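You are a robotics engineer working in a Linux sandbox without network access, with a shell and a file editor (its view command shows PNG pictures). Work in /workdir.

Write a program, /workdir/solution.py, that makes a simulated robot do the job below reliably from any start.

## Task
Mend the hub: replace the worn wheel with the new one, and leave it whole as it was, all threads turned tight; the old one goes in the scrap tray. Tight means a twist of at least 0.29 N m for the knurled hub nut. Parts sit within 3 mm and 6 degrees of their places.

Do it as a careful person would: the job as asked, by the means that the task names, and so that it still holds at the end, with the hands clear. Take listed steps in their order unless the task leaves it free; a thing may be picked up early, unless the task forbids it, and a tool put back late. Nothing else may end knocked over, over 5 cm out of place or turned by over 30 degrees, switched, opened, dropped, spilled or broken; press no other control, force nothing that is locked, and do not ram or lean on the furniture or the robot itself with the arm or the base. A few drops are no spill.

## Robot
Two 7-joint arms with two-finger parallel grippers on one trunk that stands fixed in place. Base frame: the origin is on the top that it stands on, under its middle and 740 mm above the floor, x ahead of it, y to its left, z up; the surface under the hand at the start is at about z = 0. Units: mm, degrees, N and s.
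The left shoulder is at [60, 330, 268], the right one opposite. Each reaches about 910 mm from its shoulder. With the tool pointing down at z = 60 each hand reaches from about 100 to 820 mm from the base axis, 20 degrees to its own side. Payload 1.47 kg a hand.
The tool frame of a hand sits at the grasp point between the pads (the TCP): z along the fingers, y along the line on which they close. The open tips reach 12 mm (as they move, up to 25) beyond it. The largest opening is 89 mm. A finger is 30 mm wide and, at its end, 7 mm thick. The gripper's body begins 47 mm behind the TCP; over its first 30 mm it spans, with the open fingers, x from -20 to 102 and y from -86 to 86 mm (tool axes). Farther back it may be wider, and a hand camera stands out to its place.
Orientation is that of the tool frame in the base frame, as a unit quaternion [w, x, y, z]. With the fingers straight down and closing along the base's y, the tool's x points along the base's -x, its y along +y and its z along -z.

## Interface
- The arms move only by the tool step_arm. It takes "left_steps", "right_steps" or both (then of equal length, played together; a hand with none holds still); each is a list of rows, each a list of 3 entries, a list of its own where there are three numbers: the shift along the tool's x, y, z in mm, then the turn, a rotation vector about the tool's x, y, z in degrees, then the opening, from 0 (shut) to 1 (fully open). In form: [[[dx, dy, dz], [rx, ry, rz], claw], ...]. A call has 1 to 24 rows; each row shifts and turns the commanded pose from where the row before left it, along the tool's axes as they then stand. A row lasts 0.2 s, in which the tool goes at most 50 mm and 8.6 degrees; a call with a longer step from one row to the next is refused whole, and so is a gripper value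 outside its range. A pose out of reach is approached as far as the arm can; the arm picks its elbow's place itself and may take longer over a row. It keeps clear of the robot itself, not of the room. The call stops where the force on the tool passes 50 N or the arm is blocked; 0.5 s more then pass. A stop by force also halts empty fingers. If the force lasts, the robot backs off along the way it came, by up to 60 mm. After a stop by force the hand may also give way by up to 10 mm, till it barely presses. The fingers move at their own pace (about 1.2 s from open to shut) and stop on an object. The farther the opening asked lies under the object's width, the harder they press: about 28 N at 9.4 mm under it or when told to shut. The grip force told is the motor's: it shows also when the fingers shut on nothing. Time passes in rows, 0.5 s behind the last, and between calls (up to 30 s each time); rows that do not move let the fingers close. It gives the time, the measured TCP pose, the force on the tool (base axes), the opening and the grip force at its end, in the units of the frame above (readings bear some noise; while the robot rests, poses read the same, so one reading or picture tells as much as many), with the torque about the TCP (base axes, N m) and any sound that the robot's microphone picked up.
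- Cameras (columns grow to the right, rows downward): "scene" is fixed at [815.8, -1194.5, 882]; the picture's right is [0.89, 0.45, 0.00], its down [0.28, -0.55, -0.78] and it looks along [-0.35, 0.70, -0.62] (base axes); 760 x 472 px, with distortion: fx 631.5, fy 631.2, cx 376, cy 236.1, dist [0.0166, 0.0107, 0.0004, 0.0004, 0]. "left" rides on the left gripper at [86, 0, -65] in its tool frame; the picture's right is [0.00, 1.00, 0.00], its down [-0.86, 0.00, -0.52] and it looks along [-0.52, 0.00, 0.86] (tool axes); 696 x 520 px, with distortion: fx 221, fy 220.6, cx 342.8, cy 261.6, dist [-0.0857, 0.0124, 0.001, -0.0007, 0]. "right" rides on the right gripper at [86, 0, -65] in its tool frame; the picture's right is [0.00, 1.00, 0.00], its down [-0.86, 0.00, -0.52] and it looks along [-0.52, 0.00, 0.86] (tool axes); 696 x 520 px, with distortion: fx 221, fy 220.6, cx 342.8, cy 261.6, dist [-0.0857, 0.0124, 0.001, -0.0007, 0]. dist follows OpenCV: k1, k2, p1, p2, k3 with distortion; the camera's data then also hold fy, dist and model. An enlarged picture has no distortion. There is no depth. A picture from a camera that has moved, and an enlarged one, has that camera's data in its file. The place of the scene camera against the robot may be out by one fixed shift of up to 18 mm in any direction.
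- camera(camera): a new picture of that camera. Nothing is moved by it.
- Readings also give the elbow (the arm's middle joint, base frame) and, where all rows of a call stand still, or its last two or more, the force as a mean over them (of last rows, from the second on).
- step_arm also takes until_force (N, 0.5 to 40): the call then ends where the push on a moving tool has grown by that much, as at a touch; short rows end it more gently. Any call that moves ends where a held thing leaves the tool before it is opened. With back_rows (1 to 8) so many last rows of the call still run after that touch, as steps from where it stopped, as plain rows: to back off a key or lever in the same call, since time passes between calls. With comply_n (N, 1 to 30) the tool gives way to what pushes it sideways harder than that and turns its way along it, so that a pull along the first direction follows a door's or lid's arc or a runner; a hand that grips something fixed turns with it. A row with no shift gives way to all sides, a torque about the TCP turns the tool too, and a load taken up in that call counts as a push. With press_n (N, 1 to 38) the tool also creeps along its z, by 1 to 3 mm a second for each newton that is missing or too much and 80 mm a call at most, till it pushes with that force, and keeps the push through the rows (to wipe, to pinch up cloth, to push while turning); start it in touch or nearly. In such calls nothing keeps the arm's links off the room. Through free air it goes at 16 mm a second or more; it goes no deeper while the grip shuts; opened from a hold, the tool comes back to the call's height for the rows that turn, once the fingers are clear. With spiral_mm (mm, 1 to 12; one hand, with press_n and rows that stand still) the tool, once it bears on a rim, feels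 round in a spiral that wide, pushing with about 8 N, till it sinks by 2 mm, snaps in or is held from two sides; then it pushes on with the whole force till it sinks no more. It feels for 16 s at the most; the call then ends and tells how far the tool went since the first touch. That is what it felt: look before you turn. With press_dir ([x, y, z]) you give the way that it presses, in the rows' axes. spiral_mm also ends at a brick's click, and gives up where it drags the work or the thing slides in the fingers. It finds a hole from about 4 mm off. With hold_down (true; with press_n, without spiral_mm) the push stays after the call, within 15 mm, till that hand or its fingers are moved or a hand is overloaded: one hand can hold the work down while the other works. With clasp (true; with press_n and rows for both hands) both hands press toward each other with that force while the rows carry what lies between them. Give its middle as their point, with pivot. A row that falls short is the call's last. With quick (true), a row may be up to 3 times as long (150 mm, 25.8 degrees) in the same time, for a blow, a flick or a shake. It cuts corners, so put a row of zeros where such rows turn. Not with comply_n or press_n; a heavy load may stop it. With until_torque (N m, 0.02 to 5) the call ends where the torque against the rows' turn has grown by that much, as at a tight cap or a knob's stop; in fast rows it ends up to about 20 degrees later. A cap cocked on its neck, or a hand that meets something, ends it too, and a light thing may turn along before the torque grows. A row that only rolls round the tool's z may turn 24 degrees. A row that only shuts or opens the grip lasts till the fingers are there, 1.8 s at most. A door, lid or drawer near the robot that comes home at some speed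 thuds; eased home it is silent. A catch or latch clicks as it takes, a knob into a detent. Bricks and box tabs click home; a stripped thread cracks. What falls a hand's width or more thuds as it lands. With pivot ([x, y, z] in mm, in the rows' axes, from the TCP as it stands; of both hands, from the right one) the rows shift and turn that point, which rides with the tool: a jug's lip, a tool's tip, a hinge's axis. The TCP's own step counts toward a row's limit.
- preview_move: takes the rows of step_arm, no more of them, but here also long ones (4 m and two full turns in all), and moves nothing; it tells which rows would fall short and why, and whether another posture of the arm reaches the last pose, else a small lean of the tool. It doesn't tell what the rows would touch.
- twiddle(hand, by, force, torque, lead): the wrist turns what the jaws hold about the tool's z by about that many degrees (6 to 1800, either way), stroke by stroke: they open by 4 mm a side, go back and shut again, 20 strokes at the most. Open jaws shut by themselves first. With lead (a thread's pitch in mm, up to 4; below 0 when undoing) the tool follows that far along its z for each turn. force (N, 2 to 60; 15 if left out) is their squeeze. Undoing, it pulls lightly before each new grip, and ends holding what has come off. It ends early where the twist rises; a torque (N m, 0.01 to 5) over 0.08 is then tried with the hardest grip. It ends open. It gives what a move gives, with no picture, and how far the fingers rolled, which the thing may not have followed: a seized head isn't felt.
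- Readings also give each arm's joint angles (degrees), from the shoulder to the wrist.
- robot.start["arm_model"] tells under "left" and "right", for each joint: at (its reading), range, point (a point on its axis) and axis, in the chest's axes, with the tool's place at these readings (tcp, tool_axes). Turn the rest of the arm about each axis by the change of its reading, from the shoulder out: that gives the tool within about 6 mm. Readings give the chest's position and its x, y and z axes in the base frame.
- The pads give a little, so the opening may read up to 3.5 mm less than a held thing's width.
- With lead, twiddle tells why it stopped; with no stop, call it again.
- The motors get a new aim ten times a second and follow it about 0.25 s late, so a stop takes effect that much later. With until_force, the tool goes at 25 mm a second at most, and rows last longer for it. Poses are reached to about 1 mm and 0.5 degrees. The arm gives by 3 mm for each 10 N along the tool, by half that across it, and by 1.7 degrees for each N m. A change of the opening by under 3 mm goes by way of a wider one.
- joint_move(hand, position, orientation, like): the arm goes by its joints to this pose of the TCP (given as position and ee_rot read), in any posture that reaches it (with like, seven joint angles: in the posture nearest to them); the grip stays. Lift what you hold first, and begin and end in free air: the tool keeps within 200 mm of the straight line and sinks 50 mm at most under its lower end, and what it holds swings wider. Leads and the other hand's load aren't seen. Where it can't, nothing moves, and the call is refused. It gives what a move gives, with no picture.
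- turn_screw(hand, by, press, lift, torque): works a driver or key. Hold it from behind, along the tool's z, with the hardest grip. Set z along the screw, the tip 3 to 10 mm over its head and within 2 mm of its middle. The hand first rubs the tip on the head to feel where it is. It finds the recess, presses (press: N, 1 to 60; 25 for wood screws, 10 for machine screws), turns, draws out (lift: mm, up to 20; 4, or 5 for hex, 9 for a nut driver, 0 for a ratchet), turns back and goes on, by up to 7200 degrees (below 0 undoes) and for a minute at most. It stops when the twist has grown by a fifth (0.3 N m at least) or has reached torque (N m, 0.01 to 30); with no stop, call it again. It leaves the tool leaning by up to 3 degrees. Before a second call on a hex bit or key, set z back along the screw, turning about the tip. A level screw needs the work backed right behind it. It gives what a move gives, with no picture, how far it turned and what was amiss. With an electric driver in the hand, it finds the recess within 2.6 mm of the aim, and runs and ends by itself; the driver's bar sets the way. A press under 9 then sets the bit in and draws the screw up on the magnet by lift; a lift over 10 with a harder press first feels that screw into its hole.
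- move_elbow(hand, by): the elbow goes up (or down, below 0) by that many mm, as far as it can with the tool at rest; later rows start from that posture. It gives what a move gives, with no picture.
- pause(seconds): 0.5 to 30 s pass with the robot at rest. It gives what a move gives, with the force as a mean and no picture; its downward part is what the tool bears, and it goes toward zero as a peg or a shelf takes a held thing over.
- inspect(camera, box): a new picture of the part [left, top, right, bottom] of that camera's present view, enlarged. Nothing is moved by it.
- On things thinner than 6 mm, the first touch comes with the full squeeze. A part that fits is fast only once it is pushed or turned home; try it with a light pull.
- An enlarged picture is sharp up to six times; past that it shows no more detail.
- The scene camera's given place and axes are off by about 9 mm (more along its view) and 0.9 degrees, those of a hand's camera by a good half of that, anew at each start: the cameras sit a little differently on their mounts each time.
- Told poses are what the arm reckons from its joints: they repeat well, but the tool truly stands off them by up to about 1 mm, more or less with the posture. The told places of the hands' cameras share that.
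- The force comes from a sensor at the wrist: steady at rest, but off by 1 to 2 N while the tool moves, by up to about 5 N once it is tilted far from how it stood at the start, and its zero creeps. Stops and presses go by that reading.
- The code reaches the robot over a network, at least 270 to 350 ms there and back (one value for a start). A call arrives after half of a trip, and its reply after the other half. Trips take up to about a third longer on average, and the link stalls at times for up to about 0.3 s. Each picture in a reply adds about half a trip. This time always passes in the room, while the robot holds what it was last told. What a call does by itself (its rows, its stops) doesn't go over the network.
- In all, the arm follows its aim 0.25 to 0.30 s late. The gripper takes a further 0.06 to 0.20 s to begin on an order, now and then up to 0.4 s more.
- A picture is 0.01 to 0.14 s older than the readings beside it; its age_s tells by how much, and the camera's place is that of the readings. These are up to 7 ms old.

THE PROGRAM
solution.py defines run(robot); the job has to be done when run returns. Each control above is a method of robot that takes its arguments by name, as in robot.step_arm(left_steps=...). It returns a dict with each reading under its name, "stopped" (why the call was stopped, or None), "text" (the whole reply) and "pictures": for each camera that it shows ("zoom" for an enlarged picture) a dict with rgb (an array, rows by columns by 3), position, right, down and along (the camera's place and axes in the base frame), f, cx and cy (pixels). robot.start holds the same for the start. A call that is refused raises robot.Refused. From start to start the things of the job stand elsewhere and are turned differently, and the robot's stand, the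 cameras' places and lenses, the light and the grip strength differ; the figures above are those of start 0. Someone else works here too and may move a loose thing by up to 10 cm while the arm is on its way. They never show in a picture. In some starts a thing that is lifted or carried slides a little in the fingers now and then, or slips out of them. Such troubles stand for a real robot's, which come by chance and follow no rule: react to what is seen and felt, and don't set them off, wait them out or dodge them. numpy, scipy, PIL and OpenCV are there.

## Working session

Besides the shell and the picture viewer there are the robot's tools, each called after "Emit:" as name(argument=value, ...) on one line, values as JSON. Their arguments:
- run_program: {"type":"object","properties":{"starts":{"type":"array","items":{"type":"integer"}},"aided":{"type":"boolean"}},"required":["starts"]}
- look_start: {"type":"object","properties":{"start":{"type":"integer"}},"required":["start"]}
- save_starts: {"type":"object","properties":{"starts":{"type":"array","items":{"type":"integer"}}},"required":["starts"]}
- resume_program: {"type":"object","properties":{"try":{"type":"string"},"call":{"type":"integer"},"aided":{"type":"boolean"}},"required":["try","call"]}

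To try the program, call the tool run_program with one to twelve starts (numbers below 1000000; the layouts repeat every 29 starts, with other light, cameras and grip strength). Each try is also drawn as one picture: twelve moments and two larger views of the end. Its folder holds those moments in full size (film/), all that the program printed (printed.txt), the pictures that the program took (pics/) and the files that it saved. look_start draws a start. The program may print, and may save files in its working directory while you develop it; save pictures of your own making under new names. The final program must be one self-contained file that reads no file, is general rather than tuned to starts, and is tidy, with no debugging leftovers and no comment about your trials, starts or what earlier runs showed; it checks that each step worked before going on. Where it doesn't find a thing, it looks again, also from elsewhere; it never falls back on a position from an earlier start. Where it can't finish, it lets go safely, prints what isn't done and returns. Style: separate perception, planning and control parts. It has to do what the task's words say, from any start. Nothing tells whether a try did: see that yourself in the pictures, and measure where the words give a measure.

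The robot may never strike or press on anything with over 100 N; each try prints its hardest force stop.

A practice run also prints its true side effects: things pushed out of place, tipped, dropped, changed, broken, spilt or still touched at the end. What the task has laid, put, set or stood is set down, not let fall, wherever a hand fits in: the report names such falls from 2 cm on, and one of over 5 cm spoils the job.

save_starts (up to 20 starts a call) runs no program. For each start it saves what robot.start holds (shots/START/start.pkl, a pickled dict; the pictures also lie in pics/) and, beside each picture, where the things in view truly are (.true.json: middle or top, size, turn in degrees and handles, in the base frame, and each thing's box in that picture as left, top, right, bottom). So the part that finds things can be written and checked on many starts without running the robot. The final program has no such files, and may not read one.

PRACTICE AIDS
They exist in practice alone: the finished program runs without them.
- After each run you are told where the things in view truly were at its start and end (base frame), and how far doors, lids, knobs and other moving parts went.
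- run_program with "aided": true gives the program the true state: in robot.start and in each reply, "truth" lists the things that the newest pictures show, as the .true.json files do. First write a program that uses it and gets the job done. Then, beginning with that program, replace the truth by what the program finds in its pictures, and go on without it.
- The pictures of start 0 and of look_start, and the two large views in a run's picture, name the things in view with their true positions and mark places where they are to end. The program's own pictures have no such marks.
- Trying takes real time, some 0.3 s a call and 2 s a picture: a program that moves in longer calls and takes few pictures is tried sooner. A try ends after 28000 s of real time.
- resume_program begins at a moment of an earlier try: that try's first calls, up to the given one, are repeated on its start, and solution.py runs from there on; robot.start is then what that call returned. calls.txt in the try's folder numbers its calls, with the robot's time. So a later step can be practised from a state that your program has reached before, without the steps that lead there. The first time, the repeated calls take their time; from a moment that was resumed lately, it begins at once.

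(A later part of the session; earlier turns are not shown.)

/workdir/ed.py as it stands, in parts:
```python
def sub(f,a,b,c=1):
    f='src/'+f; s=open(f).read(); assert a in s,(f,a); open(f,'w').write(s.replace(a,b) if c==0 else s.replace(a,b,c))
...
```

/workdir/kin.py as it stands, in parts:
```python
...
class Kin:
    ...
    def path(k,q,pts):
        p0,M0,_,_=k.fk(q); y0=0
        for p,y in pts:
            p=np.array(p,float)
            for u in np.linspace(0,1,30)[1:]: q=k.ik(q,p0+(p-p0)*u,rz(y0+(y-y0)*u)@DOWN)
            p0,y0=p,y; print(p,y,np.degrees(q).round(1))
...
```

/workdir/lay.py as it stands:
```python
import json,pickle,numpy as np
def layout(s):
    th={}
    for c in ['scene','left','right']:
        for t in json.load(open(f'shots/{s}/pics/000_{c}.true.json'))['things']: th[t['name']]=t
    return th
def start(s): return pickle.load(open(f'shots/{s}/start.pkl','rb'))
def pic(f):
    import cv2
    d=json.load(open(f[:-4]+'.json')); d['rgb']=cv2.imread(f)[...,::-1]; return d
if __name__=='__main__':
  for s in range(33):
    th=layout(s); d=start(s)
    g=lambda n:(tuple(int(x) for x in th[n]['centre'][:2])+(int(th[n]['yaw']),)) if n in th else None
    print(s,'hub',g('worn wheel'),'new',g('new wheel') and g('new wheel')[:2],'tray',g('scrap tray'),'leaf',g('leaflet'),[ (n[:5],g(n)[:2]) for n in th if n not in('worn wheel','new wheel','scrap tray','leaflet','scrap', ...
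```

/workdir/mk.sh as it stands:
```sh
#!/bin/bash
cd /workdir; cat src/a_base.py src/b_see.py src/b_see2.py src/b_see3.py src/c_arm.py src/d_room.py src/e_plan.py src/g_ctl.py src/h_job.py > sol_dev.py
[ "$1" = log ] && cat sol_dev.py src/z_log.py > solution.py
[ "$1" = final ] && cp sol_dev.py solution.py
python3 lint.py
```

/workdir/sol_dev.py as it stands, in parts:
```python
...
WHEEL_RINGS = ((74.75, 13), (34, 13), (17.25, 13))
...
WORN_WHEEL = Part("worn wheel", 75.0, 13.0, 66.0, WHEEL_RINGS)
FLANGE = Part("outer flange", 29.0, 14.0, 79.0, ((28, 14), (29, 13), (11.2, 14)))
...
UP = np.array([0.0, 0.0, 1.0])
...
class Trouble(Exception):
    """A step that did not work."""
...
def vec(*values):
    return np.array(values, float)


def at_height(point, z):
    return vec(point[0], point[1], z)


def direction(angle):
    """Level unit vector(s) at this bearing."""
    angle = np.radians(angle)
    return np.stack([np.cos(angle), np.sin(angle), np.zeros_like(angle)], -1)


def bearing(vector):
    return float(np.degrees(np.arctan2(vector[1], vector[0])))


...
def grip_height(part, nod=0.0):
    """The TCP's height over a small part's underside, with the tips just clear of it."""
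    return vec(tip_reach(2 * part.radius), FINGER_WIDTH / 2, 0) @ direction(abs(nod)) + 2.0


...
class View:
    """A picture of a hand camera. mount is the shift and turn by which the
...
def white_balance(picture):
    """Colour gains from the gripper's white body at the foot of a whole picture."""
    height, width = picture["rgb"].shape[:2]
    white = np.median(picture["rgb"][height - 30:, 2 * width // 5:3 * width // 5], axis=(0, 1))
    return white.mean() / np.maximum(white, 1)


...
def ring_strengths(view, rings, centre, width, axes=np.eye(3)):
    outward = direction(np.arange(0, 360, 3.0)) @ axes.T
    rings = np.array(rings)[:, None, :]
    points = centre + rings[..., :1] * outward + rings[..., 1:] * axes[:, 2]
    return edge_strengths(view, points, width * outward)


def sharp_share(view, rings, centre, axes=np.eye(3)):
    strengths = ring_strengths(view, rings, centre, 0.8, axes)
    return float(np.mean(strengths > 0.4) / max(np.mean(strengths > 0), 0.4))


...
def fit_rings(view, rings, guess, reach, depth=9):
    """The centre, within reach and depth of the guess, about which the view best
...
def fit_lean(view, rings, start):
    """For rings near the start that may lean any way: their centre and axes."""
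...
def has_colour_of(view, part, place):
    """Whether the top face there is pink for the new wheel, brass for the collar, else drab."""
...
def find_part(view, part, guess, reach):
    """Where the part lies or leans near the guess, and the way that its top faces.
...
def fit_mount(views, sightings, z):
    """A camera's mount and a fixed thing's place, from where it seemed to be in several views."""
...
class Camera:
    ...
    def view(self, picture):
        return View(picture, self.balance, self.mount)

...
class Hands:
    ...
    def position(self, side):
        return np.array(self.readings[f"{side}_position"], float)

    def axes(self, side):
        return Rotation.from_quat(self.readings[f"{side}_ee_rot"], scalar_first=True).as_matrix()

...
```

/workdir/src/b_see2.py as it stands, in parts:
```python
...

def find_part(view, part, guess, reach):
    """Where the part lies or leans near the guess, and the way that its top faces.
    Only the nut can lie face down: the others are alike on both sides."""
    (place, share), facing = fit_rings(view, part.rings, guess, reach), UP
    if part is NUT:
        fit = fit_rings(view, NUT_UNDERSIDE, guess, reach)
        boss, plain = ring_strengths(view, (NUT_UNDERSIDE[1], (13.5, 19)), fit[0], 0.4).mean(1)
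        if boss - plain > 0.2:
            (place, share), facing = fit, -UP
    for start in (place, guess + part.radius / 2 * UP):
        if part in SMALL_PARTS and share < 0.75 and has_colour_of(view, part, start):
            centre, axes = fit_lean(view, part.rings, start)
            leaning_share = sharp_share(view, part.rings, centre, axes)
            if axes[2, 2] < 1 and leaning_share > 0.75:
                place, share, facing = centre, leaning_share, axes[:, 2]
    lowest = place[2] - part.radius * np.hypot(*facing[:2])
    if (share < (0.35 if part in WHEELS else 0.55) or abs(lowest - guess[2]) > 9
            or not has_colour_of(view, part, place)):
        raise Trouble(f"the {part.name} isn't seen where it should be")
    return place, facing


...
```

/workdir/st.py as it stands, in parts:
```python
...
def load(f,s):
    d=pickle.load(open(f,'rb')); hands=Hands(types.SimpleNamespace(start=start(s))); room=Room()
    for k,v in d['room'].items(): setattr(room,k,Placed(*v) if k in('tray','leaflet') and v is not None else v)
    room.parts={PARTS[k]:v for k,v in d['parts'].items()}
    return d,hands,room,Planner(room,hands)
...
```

```bash
cd /workdir && sed -n 365,640p src/h_job.py; sed -n 34,115p src/b_see.py; sed -n 189,220p src/b_see.py
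```

```text
        self.pick_up(part)
        self.park(part)

    def aim_at_spindle(self, part):
        """Bring the held part over the spindle; the hand's pose for it on its seat."""
        side, hands = self.holder, self.hands
        over = self.planner.best_pose(side, at_height(self.room.hub, hands.aims[side][2]),
                                      self.easy_heading(side, self.room.hub))
        clear, way = self.planner.carrying_way(side, part, over)
        if clear < 0:
            raise Trouble(f"no clear way for the {part.name}")
        for _ in range(3):
            hands.move(side, *way, stride=25, settle=1)
            self.check_grip(part)
            offset, place, view = self.offset_in_hand(part)
            offset -= np.median(list(self.sighting_error.values()), axis=0)
            tilt, _ = fit_tilt(view, part.rings, place, hands.axes(side)[:, 1])
            if abs(tilt) > 5 or abs(offset[0]) > 8:
                raise Trouble(f"the {part.name} has slid askew in the fingers")
            hands.start_afresh(side)
            heading = hands.aims[side][3]
            if part is COLLAR:
                heading += wrapped(self.flat - find_mark(view, place))
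            seated = hands.arms[side].unwound(pose(self.room.seat_of(part), heading))
            seated = shifted(seated, -tool_axes(seated) @ offset)
            way = [raised_to(seated, over[2])]
            if np.abs(way[0] - hands.aims[side]).max() < 3:
                return seated
        raise Trouble(f"the {part.name} won't stay still in the fingers")

    def slide_on(self, part, seated):
        """Take the held part down the spindle, giving way to it sideways, as far as
        its seat or its thread. Where it catches on the top, try beside that."""
        side, hands = self.holder, self.hands
        above = shifted(seated, (SPINDLE_TOP + 3 - part.seat) * UP)
        resting = shifted(seated, THREAD_LENGTH * UP * (part is NUT))
        for aside in tries_round(1.7, rings=1):
            hands.move(side, shifted(above, aside), stride=4, settle=2)
            hands.start_afresh(side)
            hands.move(side, shifted(above, aside), settle=1)
            hands.move(side, shifted(resting, aside - 1.5 * UP), stride=1.5,
                       comply_n=1, until_force=12)
            self.check_grip(part)
            if hands.position(side)[2] - resting[2] < 2:
                return
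            hands.move(side, raised_to(hands.aims[side], above[2]), stride=3, comply_n=1)
        raise Trouble(f"the {part.name} doesn't go on to the spindle")

    def put_on(self, part):
        self.pick_up(part)
        if self.holder != WORKER:
            self.park(part)
            self.pick_up(part)
        seated = self.aim_at_spindle(part)
        self.room.parts[part] = self.room.seat_of(part)
        self.slide_on(part, seated)
        self.release()
        if part is NUT:
            self.screw_on()
        self.rise(self.holder)
        if part is COLLAR:
            self.square_collar()
        else:
            self.check_seated(part)

    def check_seated(self, part):
        self.locate(part)
        if not self.room.is_seated(part):
            raise Trouble(f"the {part.name} isn't on its seat")

    def seated_collar_mark(self):
        self.check_seated(COLLAR)
        seat = self.room.seat_of(COLLAR)
        place, view = self.sight(self.planner.hand_for(COLLAR, seat), COLLAR, seat)
        return find_mark(view, place)

    def note_flat(self):
        self.flat = self.seated_collar_mark()

    def square_collar(self):
        """The collar has some play on the spindle's flat: turn it till it sits as it did."""
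        for tolerance in (2.0, 3.0, 4.0):
            off = wrapped(self.flat - self.seated_collar_mark())
            if abs(off) < tolerance:
                return
            self.take_hold(COLLAR)
            self.roll_to(self.hands.aims[self.holder][3] + off, settle=2)
            self.release()
            self.rise(self.holder)
        raise Trouble("the collar doesn't sit square")

    # ---- the thread ---------------------------------------------------------

    def roll_to(self, heading, on_thread=False, turning=23.5, **options):
        """Roll the working hand over the hub, rising and sinking with the thread if asked."""
        here = self.hands.aims[self.holder]
        lead = on_thread * PITCH * (heading - here[3]) / 360
        return self.hands.move(self.holder, pose(at_height(self.room.hub, here[2] + lead), heading),
                               turning=turning, **options)

    def regrip_nut(self, heading, squeeze=20.0):
        self.release()
        self.roll_to(heading, settle=1)
        self.grip(NUT, squeeze)

    def nut_is_caught(self):
        """Whether the thread keeps the hand from rising at a light pull."""
        side, hands = self.holder, self.hands
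        here, before = hands.aims[side], hands.position(side)[2]
        hands.move(side, shifted(here, 5 * UP), stride=2, settle=2)
        caught = hands.position(side)[2] - before < 2.2
        if caught:
            hands.move(side, here)
        return caught

    def unscrew(self):
        low, high = self.planner.stroke(self.holder)
        for _ in range(int(8 * 360 / max(high - low, 90))):
            self.regrip_nut(low)
            self.roll_to(high, on_thread=True)
            if not self.nut_is_caught():
                return
        raise Trouble("the nut doesn't come off")

    def screw_on(self):
        """Run the nut down with an easy grip till it is snug, then tighten it."""
        low, high = self.planner.stroke(self.holder)
        for _ in range(3 + int(6 * 360 / max(high - low, 90))):
            self.regrip_nut(high, squeeze=6.0)
            snug = self.roll_to(low, on_thread=True, until_torque=0.2)
            if snug and self.tighten(min((low + high) / 2 + 30, high)):
                return
        raise Trouble("the nut doesn't come tight")

    def tighten(self, heading):
        """Turn the nut on in short steps; whether it is tight. The fingers bear unevenly on
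        the knurl, but never with more twist than the nut withstands: the highest reading counts."""
        self.regrip_nut(heading)
        self.nut_twist = 0.0
        for step in range(1, 26):
            self.roll_to(heading - 2.0 * step, on_thread=True, settle=2)
            self.nut_twist = max(self.nut_twist, self.hands.twist(self.holder))
            if self.nut_twist > self.TWIST_AIM:
                break
        self.release()
        return self.nut_twist > self.TWIST_ENOUGH

    # ---- the wheels ---------------------------------------------------------

    def join_hands(self, clasp, end):
        """Bring both hands to one end of the way; whether the robot agrees to all of it."""
        try:
            self.part_hands()
            for side in SIDES:
                self.travel(side, joints=clasp.joints[side][end])
        except Trouble:
            return False
        pairs = [clasp_poses(station, -Hold.GIVE * Hold.PUSH) for station in clasp.stations]
        return self.hands.both_can_reach(pairs[end:]) and self.hands.both_can_reach(pairs[end::-1])

    def part_hands(self):
        with suppress(Trouble):
            self.stand_by(HELPER)
        for side in SIDES:
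            self.stand_by(side)
            self.rise(side)

    def carry_wheel(self, wheel, play):
        """Take the wheel between both hands to where it belongs, which has this much play.
        The hands meet and part at the hub's end of the way, where there is most room."""
        end = 1 if wheel is WORN_WHEEL else -2
        clasps, tried = self.planner.clasps(wheel)[:6], self.transfers[wheel]
        for clasp in clasps[tried:] + clasps[:tried]:
            if self.join_hands(clasp, end):
                break
        else:
            raise Trouble(f"the hands find no way with the {wheel.name}")
        start, *way, goal = clasp.stations
        if start[4]:
            self.hands.open_to("left", 0)
        hold = Hold(self.hands, way, clasp.stations[end])
        try:
            hold.go(*hold.way_to(start), stride=20)
            self.check_still_there(HELPER, wheel)
            self.transfers[wheel] += 1
            hold.transfer(start, goal, play)
        finally:
            ends = [at[:3] for at in (goal, start) if level_distance(at, hold.station) < 25]
            self.room.parts[wheel] = ends[0] if ends else at_height(hold.station, 0.0)
            hold.release()
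            hold.go(*hold.way_to(clasp.stations[end]), stride=20)
            self.part_hands()

    def wheel_is_scrapped(self):
        along, across, z = self.room.tray.local(self.locate(WORN_WHEEL))
        return max(abs(along), abs(across)) < 40 and z < TRAY_FLOOR + 5

    def scrap_wheel(self):
        self.locate_tray()
        if self.failures and self.wheel_is_scrapped():
            return
        self.carry_wheel(WORN_WHEEL, play=5.0)
        if not self.wheel_is_scrapped():
            raise Trouble("the worn wheel doesn't lie in the tray")

    def fit_wheel(self):
        self.locate(NEW_WHEEL)
        self.carry_wheel(NEW_WHEEL, play=1.5)
        self.check_seated(NEW_WHEEL)

    # ---- the whole ----------------------------------------------------------

    def let_go(self):
        """After trouble: set down what is carried, and get both hands open and clear."""
        for side in SIDES:
            self.hands.start_afresh(side)
        if self.carried is not None:
            with suppress(Trouble):
                self.check_grip(self.carried)
                self.lift(self.carried)
                self.park(self.carried)
        if self.carried is not None:
            with suppress(Trouble):
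                self.lower(self.holder, raised_to(self.hands.aims[self.holder], 20))
        self.carried = None
        for side in SIDES:
            with suppress(Trouble):
                if 20 < self.hands.width(side) < 80:
                    self.hands.open_to(side, self.hands.width(side) + 12)
                self.rise(side)

    def attempt(self, step):
        """Try a step till it works; whether it did."""
        for self.failures in range(self.ATTEMPTS):
            try:
                step()
                return True
            except Trouble as trouble:
                print(f"Trouble: {trouble}.")
                self.let_go()
        return False

    def steps(self):
        return [("look over the bench", self.survey),
                ("take off the hub nut", partial(self.take_off, NUT)),
                ("see how the keyed collar sits", self.note_flat),
                ("take off the keyed collar", partial(self.take_off, COLLAR)),
                ("take off the outer flange", partial(self.take_off, FLANGE)),
                ("put the worn wheel in the scrap tray", self.scrap_wheel),
                ("fit the new wheel", self.fit_wheel),
                ("refit the outer flange", partial(self.put_on, FLANGE)),
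                ("refit the keyed collar", partial(self.put_on, COLLAR)),
                ("refit and tighten the hub nut", partial(self.put_on, NUT)),
                ("take the hands away", self.part_hands)]


def run(robot):
    job = Job(robot)
    steps = job.steps()
    while steps and job.attempt(steps[0][1]):
        del steps[0]
    if steps:
        print("Not done:", "; ".join(name for name, _ in steps))
    else:
        print(f"The wheel is changed, and the nut is tight at {job.nut_twist:.2f} N m.")
class View:
    """A picture of a hand camera. mount is the shift and turn by which the
    camera truly sits off its told place, in the camera's own axes."""

    def __init__(self, picture, balance, mount=np.zeros(6)):
        self.lens = picture
        self.image = cv2.GaussianBlur((picture["rgb"] * balance).astype(np.float32), (0, 0), 0.8)
        told = np.array([picture["right"], picture["down"], picture["along"]], float)
        self.position = np.array(picture["position"], float) + mount[:3] @ told
        self.axes = turn(mount[3:]).T @ told

    def rays(self, points):
        local = (points - self.position) @ self.axes.T
        depth = np.maximum(local[..., 2], 1.0)
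        return np.clip(local[..., 0] / depth, -3, 3), np.clip(local[..., 1] / depth, -3, 3)

    def project(self, points):
        x, y = self.rays(points)
        k1, k2, p1, p2, k3 = self.lens.get("dist", np.zeros(5))
        r2 = x * x + y * y
        gain = 1 + r2 * (k1 + r2 * (k2 + r2 * k3))
        across = x * gain + 2 * p1 * x * y + p2 * (r2 + 2 * x * x)
        down = y * gain + 2 * p2 * x * y + p1 * (r2 + 2 * y * y)
        return (self.lens["cx"] + self.lens["f"] * across,
                self.lens["cy"] + self.lens.get("fy", self.lens["f"]) * down)

    def shows(self, points):
        """Whether the points are in the picture and not behind the open gripper."""
        u, v = self.project(points)
        x, y = self.rays(points)
        gripper = (y > 0.64) | (y > 0.1) & (abs(x) > 0.3) & (abs(x) < 0.5 + 1.5 * y)
        height, width = self.image.shape[:2]
        return (u > 2) & (u < width - 3) & (v > 2) & (v < height - 3) & ~gripper

    def colours(self, points):
        """The colours seen at a two-dimensional array of points."""
        u, v = self.project(points)
        return cv2.remap(self.image, u.astype(np.float32), v.astype(np.float32),
                         cv2.INTER_LINEAR, borderMode=cv2.BORDER_REPLICATE)

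    def tones(self, points):
        """As colours, on a scale where a change of hue counts for more than a shadow."""
        logs = np.log(self.colours(points) + 15)
        return 2 * logs - logs.mean(-1, keepdims=True)


def white_balance(picture):
    """Colour gains from the gripper's white body at the foot of a whole picture."""
    height, width = picture["rgb"].shape[:2]
    white = np.median(picture["rgb"][height - 30:, 2 * width // 5:3 * width // 5], axis=(0, 1))
    return white.mean() / np.maximum(white, 1)


def shares(colours):
    """Red, green and blue against the brightness."""
    return np.moveaxis(colours / (colours.mean(-1, keepdims=True) + 10), -1, 0)


def is_green(colours, least=0.075):
    red, green, blue = shares(colours)
    tinted = (green - red > least) & (green > blue)
    brightness = colours.mean(-1)
    return tinted & (brightness > 0.4 * np.median(brightness[tinted])) if tinted.any() else tinted


def is_red(colours):
    red, green, blue = shares(colours)
    return (red - green > 0.2) & (green - blue < 0.25)


def is_yellow(colours):
    red, green, blue = shares(colours)
    return (red > green) & (green - blue > 0.25)


def is_blue(colours):
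    red, _, blue = shares(colours)
    return blue - red > 0.3


def correlate(values, template):
    return cv2.filter2D(values.astype(np.float32), -1, template.astype(np.float32),
def ring_votes(view, rings, grid, z):
    """For each place of the grid, how well edges run round it at these radii."""
    points = grid.points(z)
    tones = view.tones(points)
    gx, gy = (ndimage.gaussian_filter(tones, (0.8, 0.8, 0), order=order)
              for order in ((1, 0, 0), (0, 1, 0)))
    weight = view.shows(points) / (np.sum(gx * gx + gy * gy, -1) + 0.05 ** 2)
    x, y = grid.offsets(max(rings) + 3 * grid.step)
    band = np.mean([np.exp(-0.5 * ((np.hypot(x, y) - radius) / grid.step) ** 2) / radius
                    for radius in rings], 0)
    band /= band.sum()
    angle = 2 * np.arctan2(y, x)
    return (correlate(weight * np.sum(gx * gx - gy * gy, -1), band * np.cos(angle))
            + correlate(weight * np.sum(2 * gx * gy, -1), band * np.sin(angle)))
```

```bash
cd /workdir && ls -t *.py | head -40 | tr '\n' ' '; echo; grep -l "fit_lean\|find_part" *.py | tr '\n' ' '; echo; cat runs/065_start700708/pics/264_zoom.json; ls runs | tr '\n' ' ' | cut -c1-4000
```

```text
solution.py sol_dev.py e1.py t_lean10.py t_lean9.py mont.py final_v1.py t_room3.py xr.py t_room2.py t_cal.py t_col.py t_sim.py t_stand.py t_stand2.py t_pk.py xb.py xa.py t_plan3.py t_dbg.py t_mc2.py t_hf.py t_79.py t_mc.py t_rt2.py t_rt.py x6.py x5.py t_plan2.py x3.py t_lean.py t_fd2.py t_fd.py crop.py e11.py e10.py e9.py x4.py e8.py e7.py 
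final_v1.py sol_dev.py solution.py t_lean.py t_lean10.py t_lean9.py 
{"position": [515.9, -296.6, 236.6], "right": [0.605, -0.7962, -0.001], "down": [-0.6803, -0.5177, 0.5188], "along": [-0.4135, -0.3132, -0.8549], "f": 1367.8, "cx": 368.5, "cy": 520.7, "age_s": 0.037}003_start0 004_start0 005_start0 006_start0 007_start6 008_start0 009_start0 010_start0 011_start2 012_start13 012_start22 012_start24 012_start28 012_start36 012_start39 013_start0 014_start0 015_start0 016_start0 017_start0 018_start20 018_start27 018_start6 018_start7 019_start20 020_start12 020_start13 020_start20 020_start27 020_start6 020_start7 021_start20 022_start20 023_start1 023_start10 023_start11 023_start2 023_start3 023_start4 023_start5 023_start6 023_start8 023_start9 024_start14 024_start15 024_start16 024_start17 024_start18 024_start19 024_start21 024_start22 024_start23 024_start24 024_start25 024_start26 025_start0 025_start14 025_start20 025_start22 025_start26 025_start28 025_start30 025_start31 026_start28 026_start32 026_start33 026_start34 026_start35 026_start36 026_start37 026_start38 026_start39 026_start41 026_start42 027_start32 028_start32 029_start39 030_start32 031_start39 032_start43 032_start44 032_start45 032_start46 032_start47 032_start48 032_start49 032_start50 032_start51 032_start52 032_start53 032_start54 033_start48 034_start48 035_start48 036_start48 037_start48 038_start48 039_start48 040_start48 041_start48 042_start48 043_start45 043_start48 043_start55 043_start56 043_start57 043_start58 044_start55 044_start59 044_start60 044_start61 044_start62 044_start63 044_start64 044_start65 045_start61 046_start61 047_start61 048_start66 048_start67 048_start68 048_start69 048_start70 048_start71 048_start72 048_start73 048_start74 048_start75 048_start76 048_start77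 049_start78 049_start79 049_start80 049_start81 049_start82 049_start83 049_start84 049_start85 049_start86 049_start87 049_start88 049_start89 050_start79 051_start79 052_start79 053_start79 054_start79 055_start78 056_start78 057_start78 058_start78 059_start100 059_start108 059_start90 059_start91 059_start92 059_start93 059_start94 059_start95 059_start96 059_start97 059_start98 059_start99 060_start101 060_start102 060_start103 060_start104 060_start105 060_start106 060_start107 060_start109 060_start110 060_start111 060_start112 060_start113 061_start1003 061_start114 061_start115 061_start116 061_start117 061_start118 061_start2010 061_start3021 061_start4032 061_start5043 061_start6054 061_start7065 062_start5043 063_start290003 063_start290207 063_start290412 063_start290616 063_start290820 063_start291025 063_start291229 063_start291433 063_start291841 063_start292045 063_start292249 064_start290616 064_start580019 064_start580339 064_start580659 064_start580980 064_start581300 064_start581620 064_start581941 064_start582261 064_start582552 064_start582873 064_start583210 065_start700001 065_start700102 065_start700203 065_start700304 065_start700405 065_start700506 065_start700607 065_start700708 065_start700809 065_start700910 065_start701011 065_start701112 
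```

```bash
cd /workdir && cat t_lean9.py t_lean10.py t_lean.py; cat src/z_log.py; sed -n 1,12p runs/064_start290616/printed.txt | cut -c1-200
```

```text
from st import *
import glob
d='runs/063_start290616'; hub=vec(237,-131,66)
Z=sorted(glob.glob(d+'/pics/*_zoom.png')); bal=white_balance(pic(f'{d}/pics/000_left.png'))
views=[View(pic(f),bal) for f in Z[4:8]]
m,h,e=fit_mount(views,[fit_rings(v,WHEEL_RINGS[:1],hub,32,24)[0] for v in views],66)
V=lambda n:View(pic(glob.glob(f'{d}/pics/{n}_*.png')[0]),bal,m)
def centre_of(v,z):
    H,W=v.image.shape[:2]; r=vec((W/2-v.lens['cx'])/v.lens['f'],(H/2-v.lens['cy'])/v.lens['f'],1)@v.axes
    return v.position+r*(z-v.position[2])/r[2]
if __name__=='__main__':
  for n in (150,204,253):
    v=V(n); g=at_height(centre_of(v,93),79); p,s=fit_rings(v,FLANGE.rings,g,15)
    c,a=fit_lean(v,FLANGE.rings,p)
    print(n,'guess',g,'fit',p,round(s,2),has_colour_of(v,FLANGE,p),'lean',c,a[:,2]*100,round(sharp_share(v,FLANGE.rings,c,a),2),has_colour_of(v,FLANGE,c),'low',c[2]-29*np.hypot(*a[:2,2]))
  for n in (150,204):
    v=V(n); print(n,sharp_share(v,FLANGE.rings,c,a),has_colour_of(v,FLANGE,c), shares(v.colours((c+14*a[:,2]+20*direction(np.arange(0,360,90))@a.T)[None]))[:,0].T*100)
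from t_lean9 import *
import time
for n,z in ((135,79),(144,0),(147,19),(150,79),(189,79),(204,79),(239,79),(253,79)):
    v=V(n); g=at_height(centre_of(v,z+14),z); t=time.time()
    try: r=find_part(v,FLANGE,g,15); r=(r[0],r[1]*100)
    except Trouble as e: r=e
    print(n,g,r,round(time.time()-t,1))
hands,room,pl=true_room(290616%29)
room.parts[NUT]=at_height(centre_of(V(144),19),0); room.parts[COLLAR]=at_height(centre_of(V(154),10),0); print(room.parts[NUT],room.parts[COLLAR])
grid=Grid.around(room.parts[FLANGE],450,2)
for pair in ((137,140),(191,193),(241,244)):
    views=[V(n) for n in pair]; print(likely_places(views,FLANGE,grid,room.floors(FLANGE,grid),10))
from t_fd import *
import time
run='041_start48'; b=S.white_balance(pic(sorted(glob.glob(f"runs/{run}/pics/*_left.png"))[0]))
import pickle; mount=pickle.load(open(sorted(glob.glob(f"runs/{run}/state*.pkl"))[0],'rb'))["mount"]["left"]
for k,part,g in [(k,S.COLLAR,(344,-173,79)) for k in (564,586,598,620,633,636,641)]+[(705,S.COLLAR,(276,-33,0)),(796,S.FLANGE,(95,-122,0)),(589,S.COLLAR,(348,-120,0)),(589,S.NUT,(348,-120,0)),(558,S.COLLAR,(307,-202,93)),(558,S.NUT,(307,-202,93)),(564,S.NUT,(344,-173,79))]:
    v=S.View(pic(f"runs/{run}/pics/{k}_zoom.png"),b,mount); g=S.vec(*g); t=time.time()
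    try: o=S.find_part(v,part,g,15)
    except S.Trouble: o=["no"]
    print(k,part.name,*o,round(time.time()-t,1))


# ---- development only: logging wrapper ----
import pickle as _pickle, re as _re
_log = open("log.txt", "w", buffering=1)
_jl = open("joints.txt", "w", buffering=1)
np.set_printoptions(precision=1, suppress=True, linewidth=220)
def LOG(*a): print(*a, file=_log)
class _Proxy:
    def __init__(s, robot): s.r = robot; s.start = robot.start; s.Refused = robot.Refused; s.n = 0; s.seen = {}
    def __getattr__(s, name):
        def call(**kw):
            s.n += 1
            r = getattr(s.r, name)(**kw)
            for x in r.get("truth") or []:
                v = [int(c) for c in (*x.get("centre", (0, 0, 0)), x.get("yaw", 0), x.get("tilt", 0))]
                if x["name"] in s.seen and np.abs(np.subtract(s.seen[x["name"]], v)).max() > 1: LOG("     truth", x["name"], v); s.seen[x["name"]] = v
                s.seen.setdefault(x["name"], v)
            if name in ("camera", "inspect"): return r
            if "left_joint angles" in r and "right_joint angles" in r: print(s.n, *r["left_joint angles"], *r["right_joint angles"], file=_jl)
            sides = [h for h in SIDES if h + "_steps" in kw or kw.get("hand") == h]
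            opt = {k: v for k, v in kw.items() if k.startswith(("until", "press", "spiral", "comply"))}
            extra = [l[:150] for l in r["text"].split("\n") if l and not l.startswith(("left_", "right_", "chest", "time", "stopped", "head pan", "hardest press", "stops so far")) and "joints allow" not in l]
            line = f"{s.n} {r.get('time','')} {name[:4]}"
            for h in sides:
                if h + "_position" not in r: continue
                x = Rotation.from_quat(r[h + "_ee_rot"], scalar_first=True).as_matrix()[:, 0]
                line += f" {h[0]}{np.array(r[h+'_position'])} h{bearing(x):.1f} F{np.array(r.get(h+'_mean force', r[h+'_ft_force']))} T{r[h+'_wrist_torque'][2]} w{r[h+'_gripper_width']}"
            LOG(_re.sub(r" +", " ", line).replace("[ ", "["), *([opt] if opt else []), (r["stopped"] or "")[:90], *extra)
            return r
        return call
def _trace(owner, name, show=lambda r: ""):
    f = getattr(owner, name) if not isinstance(owner, dict) else owner[name]
    def g(*a, **k):
        tag = " ".join(x.name if isinstance(x, Part) else x for x in a if isinstance(x, (Part, str)))
        if show is None:
            LOG("==", name, tag); j = a[0]
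            _pickle.dump({k: v for k, v in j.__dict__.items() if k in ("hub_by", "flat")} | {"err": {p.name: v for p, v in j.sighting_error.items()}, "parts": {p.name: v for p, v in j.room.parts.items()},
              "room": {k: ((v.place, v.angle) if isinstance(v, Placed) else v) for k, v in j.room.__dict__.items() if k not in ("parts", "facing")}, "mount": {h: c.mount for h, c in j.cameras.items()}, "bal": {h: c.balance for h, c in j.cameras.items()}}, open(f"state{j.hands.robot.n}.pkl", "wb"))
        try: r = f(*a, **k)
        except Trouble as e: LOG("  !!", name, tag, e); raise
        if show is not None: LOG("  ->", name, tag, show(r))
        return r
    if isinstance(owner, dict): owner[name] = g
    else: setattr(owner, name, g)
for _n in ("take_off", "put_on", "tighten", "scrap_wheel", "fit_wheel", "screw_on", "let_go", "rearrange"):
    if hasattr(Job, _n): _trace(Job, _n, None)
_trace(globals(), "fit_rings", lambda r: f"{r[0]} {r[1]:.2f}")
for _n in ("find_mark", "fit_mount", "find_tray", "fit_tray", "find_leaflet", "find_wall", "likely_places", "find_standing"): _trace(globals(), _n, str)
_trace(Job, "locate", str)
_trace(Planner, "clasps", lambda r: r and f"{r[0].merit:.1f} {r[0].stations[0]} {r[0].stations[-1]}")
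_trace(Planner, "stroke", lambda r: np.array(r))
_run = run
def run(robot): _run(_Proxy(robot))
The wheel is changed, and the nut is tight at 0.49 N m.
```

```bash
cd /workdir && cat st.py | head -30; cat > t_lab.py <<'E'
from st import *
import glob
def setup(d,hub):
    Z=sorted(glob.glob(d+'/pics/*_zoom.png')); out={}
    for side,zs in (('right',Z[0:4]),('left',Z[4:8])):
        bal=white_balance(pic(f'{d}/pics/000_{side}.png'))
        views=[View(pic(f),bal) for f in zs]
        m,h,e=fit_mount(views,[fit_rings(v,WHEEL_RINGS[:1],hub,32,24)[0] for v in views],66)
        out[side]=(bal,m)
    return lambda n,side='left':View(pic(glob.glob(f'{d}/pics/{n:03d}_*.png')[0]),*out[side])
def centre_of(v,z):
    H,W=v.image.shape[:2]; r=vec((W/2-v.lens['cx'])/v.lens['f'],(H/2-v.lens['cy'])/v.lens['f'],1)@v.axes
    return v.position+r*(z-v.position[2])/r[2]
def show(v,part,z,n):
    g=at_height(centre_of(v,z+part.height),z); p,s=fit_rings(v,part.rings,g,15)
    per=lambda c,a:[round(sharp_share(v,[r],c,a),2) for r in part.rings]
    print(n,part.name,'guess',g,'level',p,round(s,2),per(p,np.eye(3)))
    for st in (p,g+part.radius/2*UP):
        c,a=fit_lean(v,part.rings,st)
        print('    lean',c,round(float(np.degrees(np.arccos(a[2,2])))),round(sharp_share(v,part.rings,c,a),2),per(c,a),'low',round(c[2]-part.radius*np.hypot(*a[:2,2]),1))
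    try: print('    =>',*find_part(v,part,g,15))
    except Trouble: print('    => no')
if __name__=='__main__':
    V=setup('runs/065_start700708',vec(308,-202,66))
    for n,z in ((264,17),(276,17),(276,30),(279,25),(285,25),(293,25),(302,25),(309,17),(311,17),(338,17)): show(V(n,'right'),FLANGE,z,n)
    V=setup('runs/063_start290616',vec(237,-131,66))
    for n in (150,204,253): show(V(n),FLANGE,79,n)
E
python3 t_lab.py
```

```text
from sol_dev import *
from lay import *
import pickle,types
np.set_printoptions(precision=1,suppress=True,linewidth=200)
PARTS={p.name:p for p in (*WHEELS,*SMALL_PARTS)}
def load(f,s):
    d=pickle.load(open(f,'rb')); hands=Hands(types.SimpleNamespace(start=start(s))); room=Room()
    for k,v in d['room'].items(): setattr(room,k,Placed(*v) if k in('tray','leaflet') and v is not None else v)
    room.parts={PARTS[k]:v for k,v in d['parts'].items()}
    return d,hands,room,Planner(room,hands)
def put(hands,pl,side,p):
    j=hands.arms[side].upright(p[None])[0][0]
    hands.readings.update({f'{side}_joint angles':j,f'{side}_position':p[:3],f'{side}_ee_rot':Rotation.from_matrix(tool_axes(p)).as_quat(scalar_first=True)}); hands.start_afresh(side)
def true_room(s):
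    st=start(s);th=layout(s);hands=Hands(types.SimpleNamespace(start=st));room=Room();pl=Planner(room,hands)
    hub=room.hub=at_height(th['worn wheel']['centre'],0); n=direction(th['worn wheel']['yaw']+90.); room.wall=(n,n@hub+455)
    lf=th['leaflet']; room.leaflet=Placed(at_height(lf['centre'],0)-96.5*direction(lf['yaw']+90.),lf['yaw']+90.)
    room.tray=Placed(at_height(th['scrap']['top'],0),th['scrap']['yaw'])
    room.rest=at_height(th['new wheel']['centre'],0)
    room.parts={p:room.seat_of(p) for p in (WORN_WHEEL,*SMALL_PARTS)}; room.parts[NEW_WHEEL]=at_height(room.rest,56)
    P=WORK_AREA.points(0.); a,b,_=room.tray.local(P)
    room.bench=1.*((room.gaps(P)>3)&((abs(a)>110)|(abs(b)>105))&(level_distance(P,vec(60,330))>65)&(level_distance(P,vec(60,-330))>65)&(P@n>n@hub-330))
    return hands,room,pl
264 outer flange guess [ 451.4 -345.6   17. ] level [ 469.3 -347.6   21.5] 0.29 [0.29, 0.17, 0.74]
    lean [ 472.5 -348.3   38.2] 14 0.83 [0.73, 0.85, 0.9] low 30.9
    lean [ 452.9 -343.8   38.1] 14 0.42 [0.38, 0.47, 0.42] low 31.2
    => no
276 outer flange guess [ 469.9 -356.6   17. ] level [ 470.5 -341.4   41.3] 1.0 [1.0, 0.66, 0.57]
    lean [ 470.4 -339.6   44.3] 9 0.72 [0.64, 0.57, 0.97] low 39.6
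    lean [ 467.6 -348.    41.6] 40 0.84 [0.79, 0.79, 0.93] low 22.8
    => no
276 outer flange guess [ 471.4 -351.4   30. ] level [ 470.5 -341.3   41.3] 1.0 [1.0, 0.66, 0.62]
    lean [ 467.6 -348.    41.9] 41 0.84 [0.8, 0.78, 0.93] low 23.0
    lean [ 470.3 -341.3   41.8] 10 0.77 [0.68, 0.63, 0.99] low 36.7
    => no
279 outer flange guess [ 469.1 -345.7   25. ] level [ 470.2 -339.9   27.1] 1.0 [1.0, 0.64, 0.57]
    lean [ 470.2 -339.9   27.1] 0 0.74 [1.0, 0.64, 0.57] low 27.1
    lean [ 472.  -334.6   26. ] 12 0.54 [0.43, 0.22, 0.96] low 19.9
    => [ 470.2 -339.9   27.1] [0. 0. 1.]
285 outer flange guess [ 471.  -343.5   25. ] level [ 460.6 -340.3   41.5] 1.0 [1.0, 0.72, 0.56]
    lean [ 460.6 -340.3   41.5] 0 0.76 [1.0, 0.72, 0.56] low 41.5
    lean [ 461.7 -342.5   38.2] 15 0.74 [0.67, 0.67, 0.9] low 30.6
    => no
293 outer flange guess [ 461.5 -341.7   25. ] level [ 452.2 -346.5   41.5] 1.0 [1.0, 0.72, 0.64]
    lean [ 458.7 -350.4   44.7] 45 0.86 [1.0, 0.65, 0.93] low 24.3
    lean [ 458.6 -350.4   44.9] 45 0.84 [1.0, 0.61, 0.93] low 24.5
    => no
302 outer flange guess [ 453.6 -347.    25. ] level [ 452.  -356.9   37.1] 0.61 [0.61, 1.0, 0.71]
    lean [ 457.4 -356.5   42.6] 46 0.85 [0.78, 0.83, 0.93] low 21.9
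    lean [ 457.6 -356.6   41.7] 44 0.84 [0.8, 0.82, 0.9] low 21.5
    => [ 457.4 -356.5   42.6] [-0.7  0.   0.7]
309 outer flange guess [ 461.6 -356.3   17. ] level [ 452.4 -357.5   39.9] 1.0 [1.0, 0.77, 0.7]
    lean [ 458.4 -357.7   42.4] 39 0.8 [0.82, 0.68, 0.9] low 24.3
    lean [ 458.5 -357.6   42.3] 39 0.8 [0.81, 0.7, 0.9] low 24.2
    => no
311 outer flange guess [ 462.  -363.9   17. ] level [ 454.8 -358.6   37.6] 0.63 [0.63, 1.0, 0.69]
    lean [ 459.  -356.5   40.9] 35 0.81 [0.78, 0.82, 0.82] low 24.1
    lean [ 450.9 -359.1   45.4] 9 0.73 [0.65, 0.63, 0.9] low 40.8
    => [ 459.  -356.5   40.9] [-0.5 -0.3  0.8]
338 outer flange guess [ 462. -360.   17.] level [ 456.  -355.3   25.1] 0.32 [0.32, 0.31, 0.67]
    lean [ 453.4 -358.7   41.6] 10 0.75 [0.7, 0.61, 0.95] low 36.5
    lean [ 458.6 -356.    41.2] 34 0.81 [0.81, 0.73, 0.88] low 24.8
    => no
150 outer flange guess [ 209.7 -112.1   79. ] level [ 203.3 -108.2   87.6] 0.39 [0.39, 0.39, 0.46]
    lean [ 213.5 -114.9   97.7] 38 0.87 [0.77, 0.93, 0.93] low 80.0
    lean [ 212.  -114.2   95.3] 37 0.89 [0.88, 0.82, 0.96] low 77.7
    => [ 212.  -114.2   95.3] [-0.5  0.3  0.8]
204 outer flange guess [ 210.7 -108.7   79. ] level [ 195.9 -112.4   65.9] 0.45 [0.45, 0.47, 0.49]
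    lean [ 195.9 -112.4   65.9] 0 0.47 [0.45, 0.47, 0.49] low 65.9
    lean [ 211.9 -114.8   94.1] 37 0.81 [0.69, 0.97, 0.78] low 76.7
    => [ 211.9 -114.8   94.1] [-0.5  0.3  0.8]
253 outer flange guess [ 208.9 -104.9   79. ] level [ 211.  -110.2   94.3] 0.53 [0.53, 0.46, 0.5]
    lean [ 212.5 -115.5   93.9] 37 0.96 [0.98, 0.95, 0.96] low 76.4
    lean [ 212.5 -115.5   93.9] 37 0.96 [0.98, 0.95, 0.96] low 76.4
    => [ 212.5 -115.5   93.9] [-0.5  0.3  0.8]
```

```bash
cd /workdir && nproc && cat > t_lab2.py <<'E'
import os; os.environ['OMP_NUM_THREADS']='1'; os.environ['OPENBLAS_NUM_THREADS']='1'
from t_lab import *
import sys,re,multiprocessing as mp
cv2.setNumThreads(1)
LABEL=WHEEL_RINGS[1:]
def metric(view,top):
    behind=view.position+(top-view.position)*LABEL[0][0]/FLANGE.radius-13*UP
    c,s=fit_rings(view,LABEL,behind,8)
    b=ring_strengths(view,(LABEL[1],(24,13)),c,0.5).mean(1)
    return round(s,2),round(sharp_share(view,LABEL[1:],c),2),round(float(b[0]),2),round(float(b[0]-b[1]),2)
def one(d):
    s=int(d.split('start')[1]); hub=at_height(layout(s%29)['worn wheel']['centre'],66); out=[]
    try: V=setup(d,hub)
    except Exception as e: return out
    for f in sorted(glob.glob(d+'/pics/*_zoom.png'))[8:]:
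        n=int(os.path.basename(f).split('_')[0]); v=V(n)
        for kind,z in (('bench',0),('hub',79),('hand',v.position[2]-65-grip_height(FLANGE))):
            if v.position[2]-z<60: continue
            g=at_height(centre_of(v,z+14),z)
            half=v.image.shape[1]/2/v.lens['f']*((g+14*UP-v.position)@v.axes[2])
            if not 36<half<60: continue
            if kind=='hand': g=at_height(v.position,z)+86*direction(bearing(v.axes[2]))
            p,sh=fit_rings(v,FLANGE.rings,g,15)
            if sh>0.55 and abs(p[2]-z)<5 and has_colour_of(v,FLANGE,p):
                out.append((kind,d,n,*metric(v,p+14*UP))); break
    return out
if __name__=='__main__':
    V=setup('runs/065_start700708',vec(308,-202,66))
    for n in (264,276,279,285,288,293,296,302,309,311,338):
        v=V(n,'right'); w=vec(466,-355,17); print('label',n,metric(v,v.position+(w-v.position)*28/34+vec(2,-3,0)))
    V=setup('runs/063_start290616',vec(237,-131,66))
    for n in (150,204,253):
        v=V(n);p,f=find_part(v,FLANGE,at_height(centre_of(v,93),79),15); print('lean',n,metric(v,p+14*f))
    runs=sorted(glob.glob('runs/06[0135]_*'))
    with mp.Pool(min(8,os.cpu_count())) as P: R=sum(P.map(one,runs),[])
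    pickle.dump(R,open('lab2.pkl','wb'))
    for kind in ('bench','hub','hand'):
        r=[x for x in R if x[0]==kind]; a=np.array([x[3:] for x in r])
        print(kind,len(r),np.percentile(a*100,[0,50,90,100],axis=0).T.round().tolist())
        print(sorted(r,key=lambda x:-x[6])[:3])
E
time timeout 560 python3 t_lab2.py
```

```text
2
label 264 (1.0, 1.0, 0.66, 0.52)
label 276 (1.0, 1.0, 0.65, 0.51)
label 279 (1.0, 1.0, 0.65, 0.52)
label 285 (1.0, 1.0, 0.64, 0.51)
label 288 (1.0, 1.0, 0.65, 0.51)
label 293 (1.0, 1.0, 0.65, 0.51)
label 296 (1.0, 1.0, 0.67, 0.53)
label 302 (1.0, 1.0, 0.66, 0.54)
label 309 (1.0, 1.0, 0.67, 0.53)
label 311 (1.0, 1.0, 0.67, 0.53)
label 338 (1.0, 1.0, 0.67, 0.54)
lean 150 (0.39, 0.43, 0.31, 0.16)
lean 204 (0.42, 0.38, 0.25, 0.05)
lean 253 (0.26, 0.53, 0.34, 0.26)
bench 108 [[96.0, 100.0, 100.0, 100.0], [0.0, 0.0, 0.0, 1.0], [5.0, 9.0, 13.0, 17.0], [-2.0, 0.0, 1.0, 3.0]]
[('bench', 'runs/063_start290207', 248, 1.0, 0.0, 0.08, 0.03), ('bench', 'runs/060_start101', 247, 1.0, 0.0, 0.09, 0.01), ('bench', 'runs/060_start107', 245, 1.0, 0.0, 0.14, 0.01)]
hub 252 [[40.0, 92.0, 100.0, 100.0], [2.0, 10.0, 51.0, 68.0], [8.0, 17.0, 43.0, 47.0], [-1.0, 5.0, 28.0, 33.0]]
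[('hub', 'runs/065_start700102', 44, 0.46, 0.56, 0.43, 0.33), ('hub', 'runs/065_start700607', 43, 0.52, 0.53, 0.46, 0.33), ('hub', 'runs/063_start290207', 44, 0.47, 0.53, 0.41, 0.32)]
hand 49 [[43.0, 93.0, 98.0, 99.0], [0.0, 0.0, 47.0, 54.0], [6.0, 15.0, 37.0, 43.0], [-4.0, 0.0, 21.0, 27.0]]
[('hand', 'runs/061_start117', 295, 0.47, 0.54, 0.4, 0.27), ('hand', 'runs/060_start111', 290, 0.53, 0.44, 0.37, 0.25), ('hand', 'runs/061_start117', 51, 0.49, 0.47, 0.36, 0.25)]
real	5m15.348s
user	9m41.230s
sys	0m2.535s
```

```bash
cd /workdir && python3 - <<'E'
import pickle,numpy as np
R=pickle.load(open('lab2.pkl','rb'))
print(sorted([((x[3]+x[4])/2,*x[:3]) for x in R])[-5:])
from ed import *
sub('b_see2.py','''def find_part(view, part, guess, reach):''','''def is_label(view, top):
    """Whether what looks like the flange's top is a wheel's label, farther off and wider bored."""
    rings = WHEEL_RINGS[1:]
    behind = view.position + (top - view.position) * rings[0][0] / FLANGE.radius
    centre, _ = fit_rings(view, rings, behind - WORN_WHEEL.height * UP, 8)
    return sharp_share(view, rings, centre) > 0.8


def find_part(view, part, guess, reach):''')
sub('b_see2.py','''            or not has_colour_of(view, part, place)):
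        raise Trouble(f"the {part.name} isn't seen''','''            or not has_colour_of(view, part, place)
            or part is FLANGE and is_label(view, place + part.height * facing)):
        raise Trouble(f"the {part.name} isn't seen''')
E
./mk.sh; python3 t_lab.py | grep -B0 "=>" | tr '\n' ' '; sed -n '214,232p' runs/065_start700708/calls.txt | tr '\n' ';'
```

```text
[(0.655, 'hand', 'runs/063_start290820', 49), (0.6599999999999999, 'hand', 'runs/065_start700203', 51), (0.665, 'hand', 'runs/060_start113', 296), (0.6699999999999999, 'hub', 'runs/063_start291433', 127), (0.6799999999999999, 'hand', 'runs/060_start113', 52)]
    => no --     => no --     => no --     => no --     => no --     => no --     => no --     => no --     => no --     => no --     => [ 212.  -114.2   95.3] [-0.5  0.3  0.8] --     => [ 211.9 -114.8   94.1] [-0.5  0.3  0.8] --     => [ 212.5 -115.5   93.9] [-0.5  0.3  0.8] 214 451.4 s inspect;215 455.2 s joint_move;216 455.6 s camera;217 459.6 s joint_move;218 460.0 s camera;219 466.4 s joint_move;220 470.1 s joint_move;221 470.4 s inspect;222 477.0 s joint_move;223 481.3 s joint_move;224 483.1 s step_arm;225 485.3 s step_arm;226 487.2 s step_arm;227 488.8 s step_arm;228 490.7 s step_arm;229 492.4 s step_arm;230 496.7 s joint_move;231 499.5 s joint_move;232 499.9 s inspect;
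```

```bash
cd /workdir && cp solution.py final_v2.py && ./mk.sh final && python3 lint.py x; awk 'length>100' solution.py | wc -l; diff final_v2.py solution.py
```

```text
0
486a487,494
> def is_label(view, top):
>     """Whether what looks like the flange's top is a wheel's label, farther off and wider bored."""
>     rings = WHEEL_RINGS[1:]
>     behind = view.position + (top - view.position) * rings[0][0] / FLANGE.radius
>     centre, _ = fit_rings(view, rings, behind - WORN_WHEEL.height * UP, 8)
>     return sharp_share(view, rings, centre) > 0.8
> 
> 
504c512,513
<             or not has_colour_of(view, part, place)):
---
>             or not has_colour_of(view, part, place)
>             or part is FLANGE and is_label(view, place + part.height * facing)):
```

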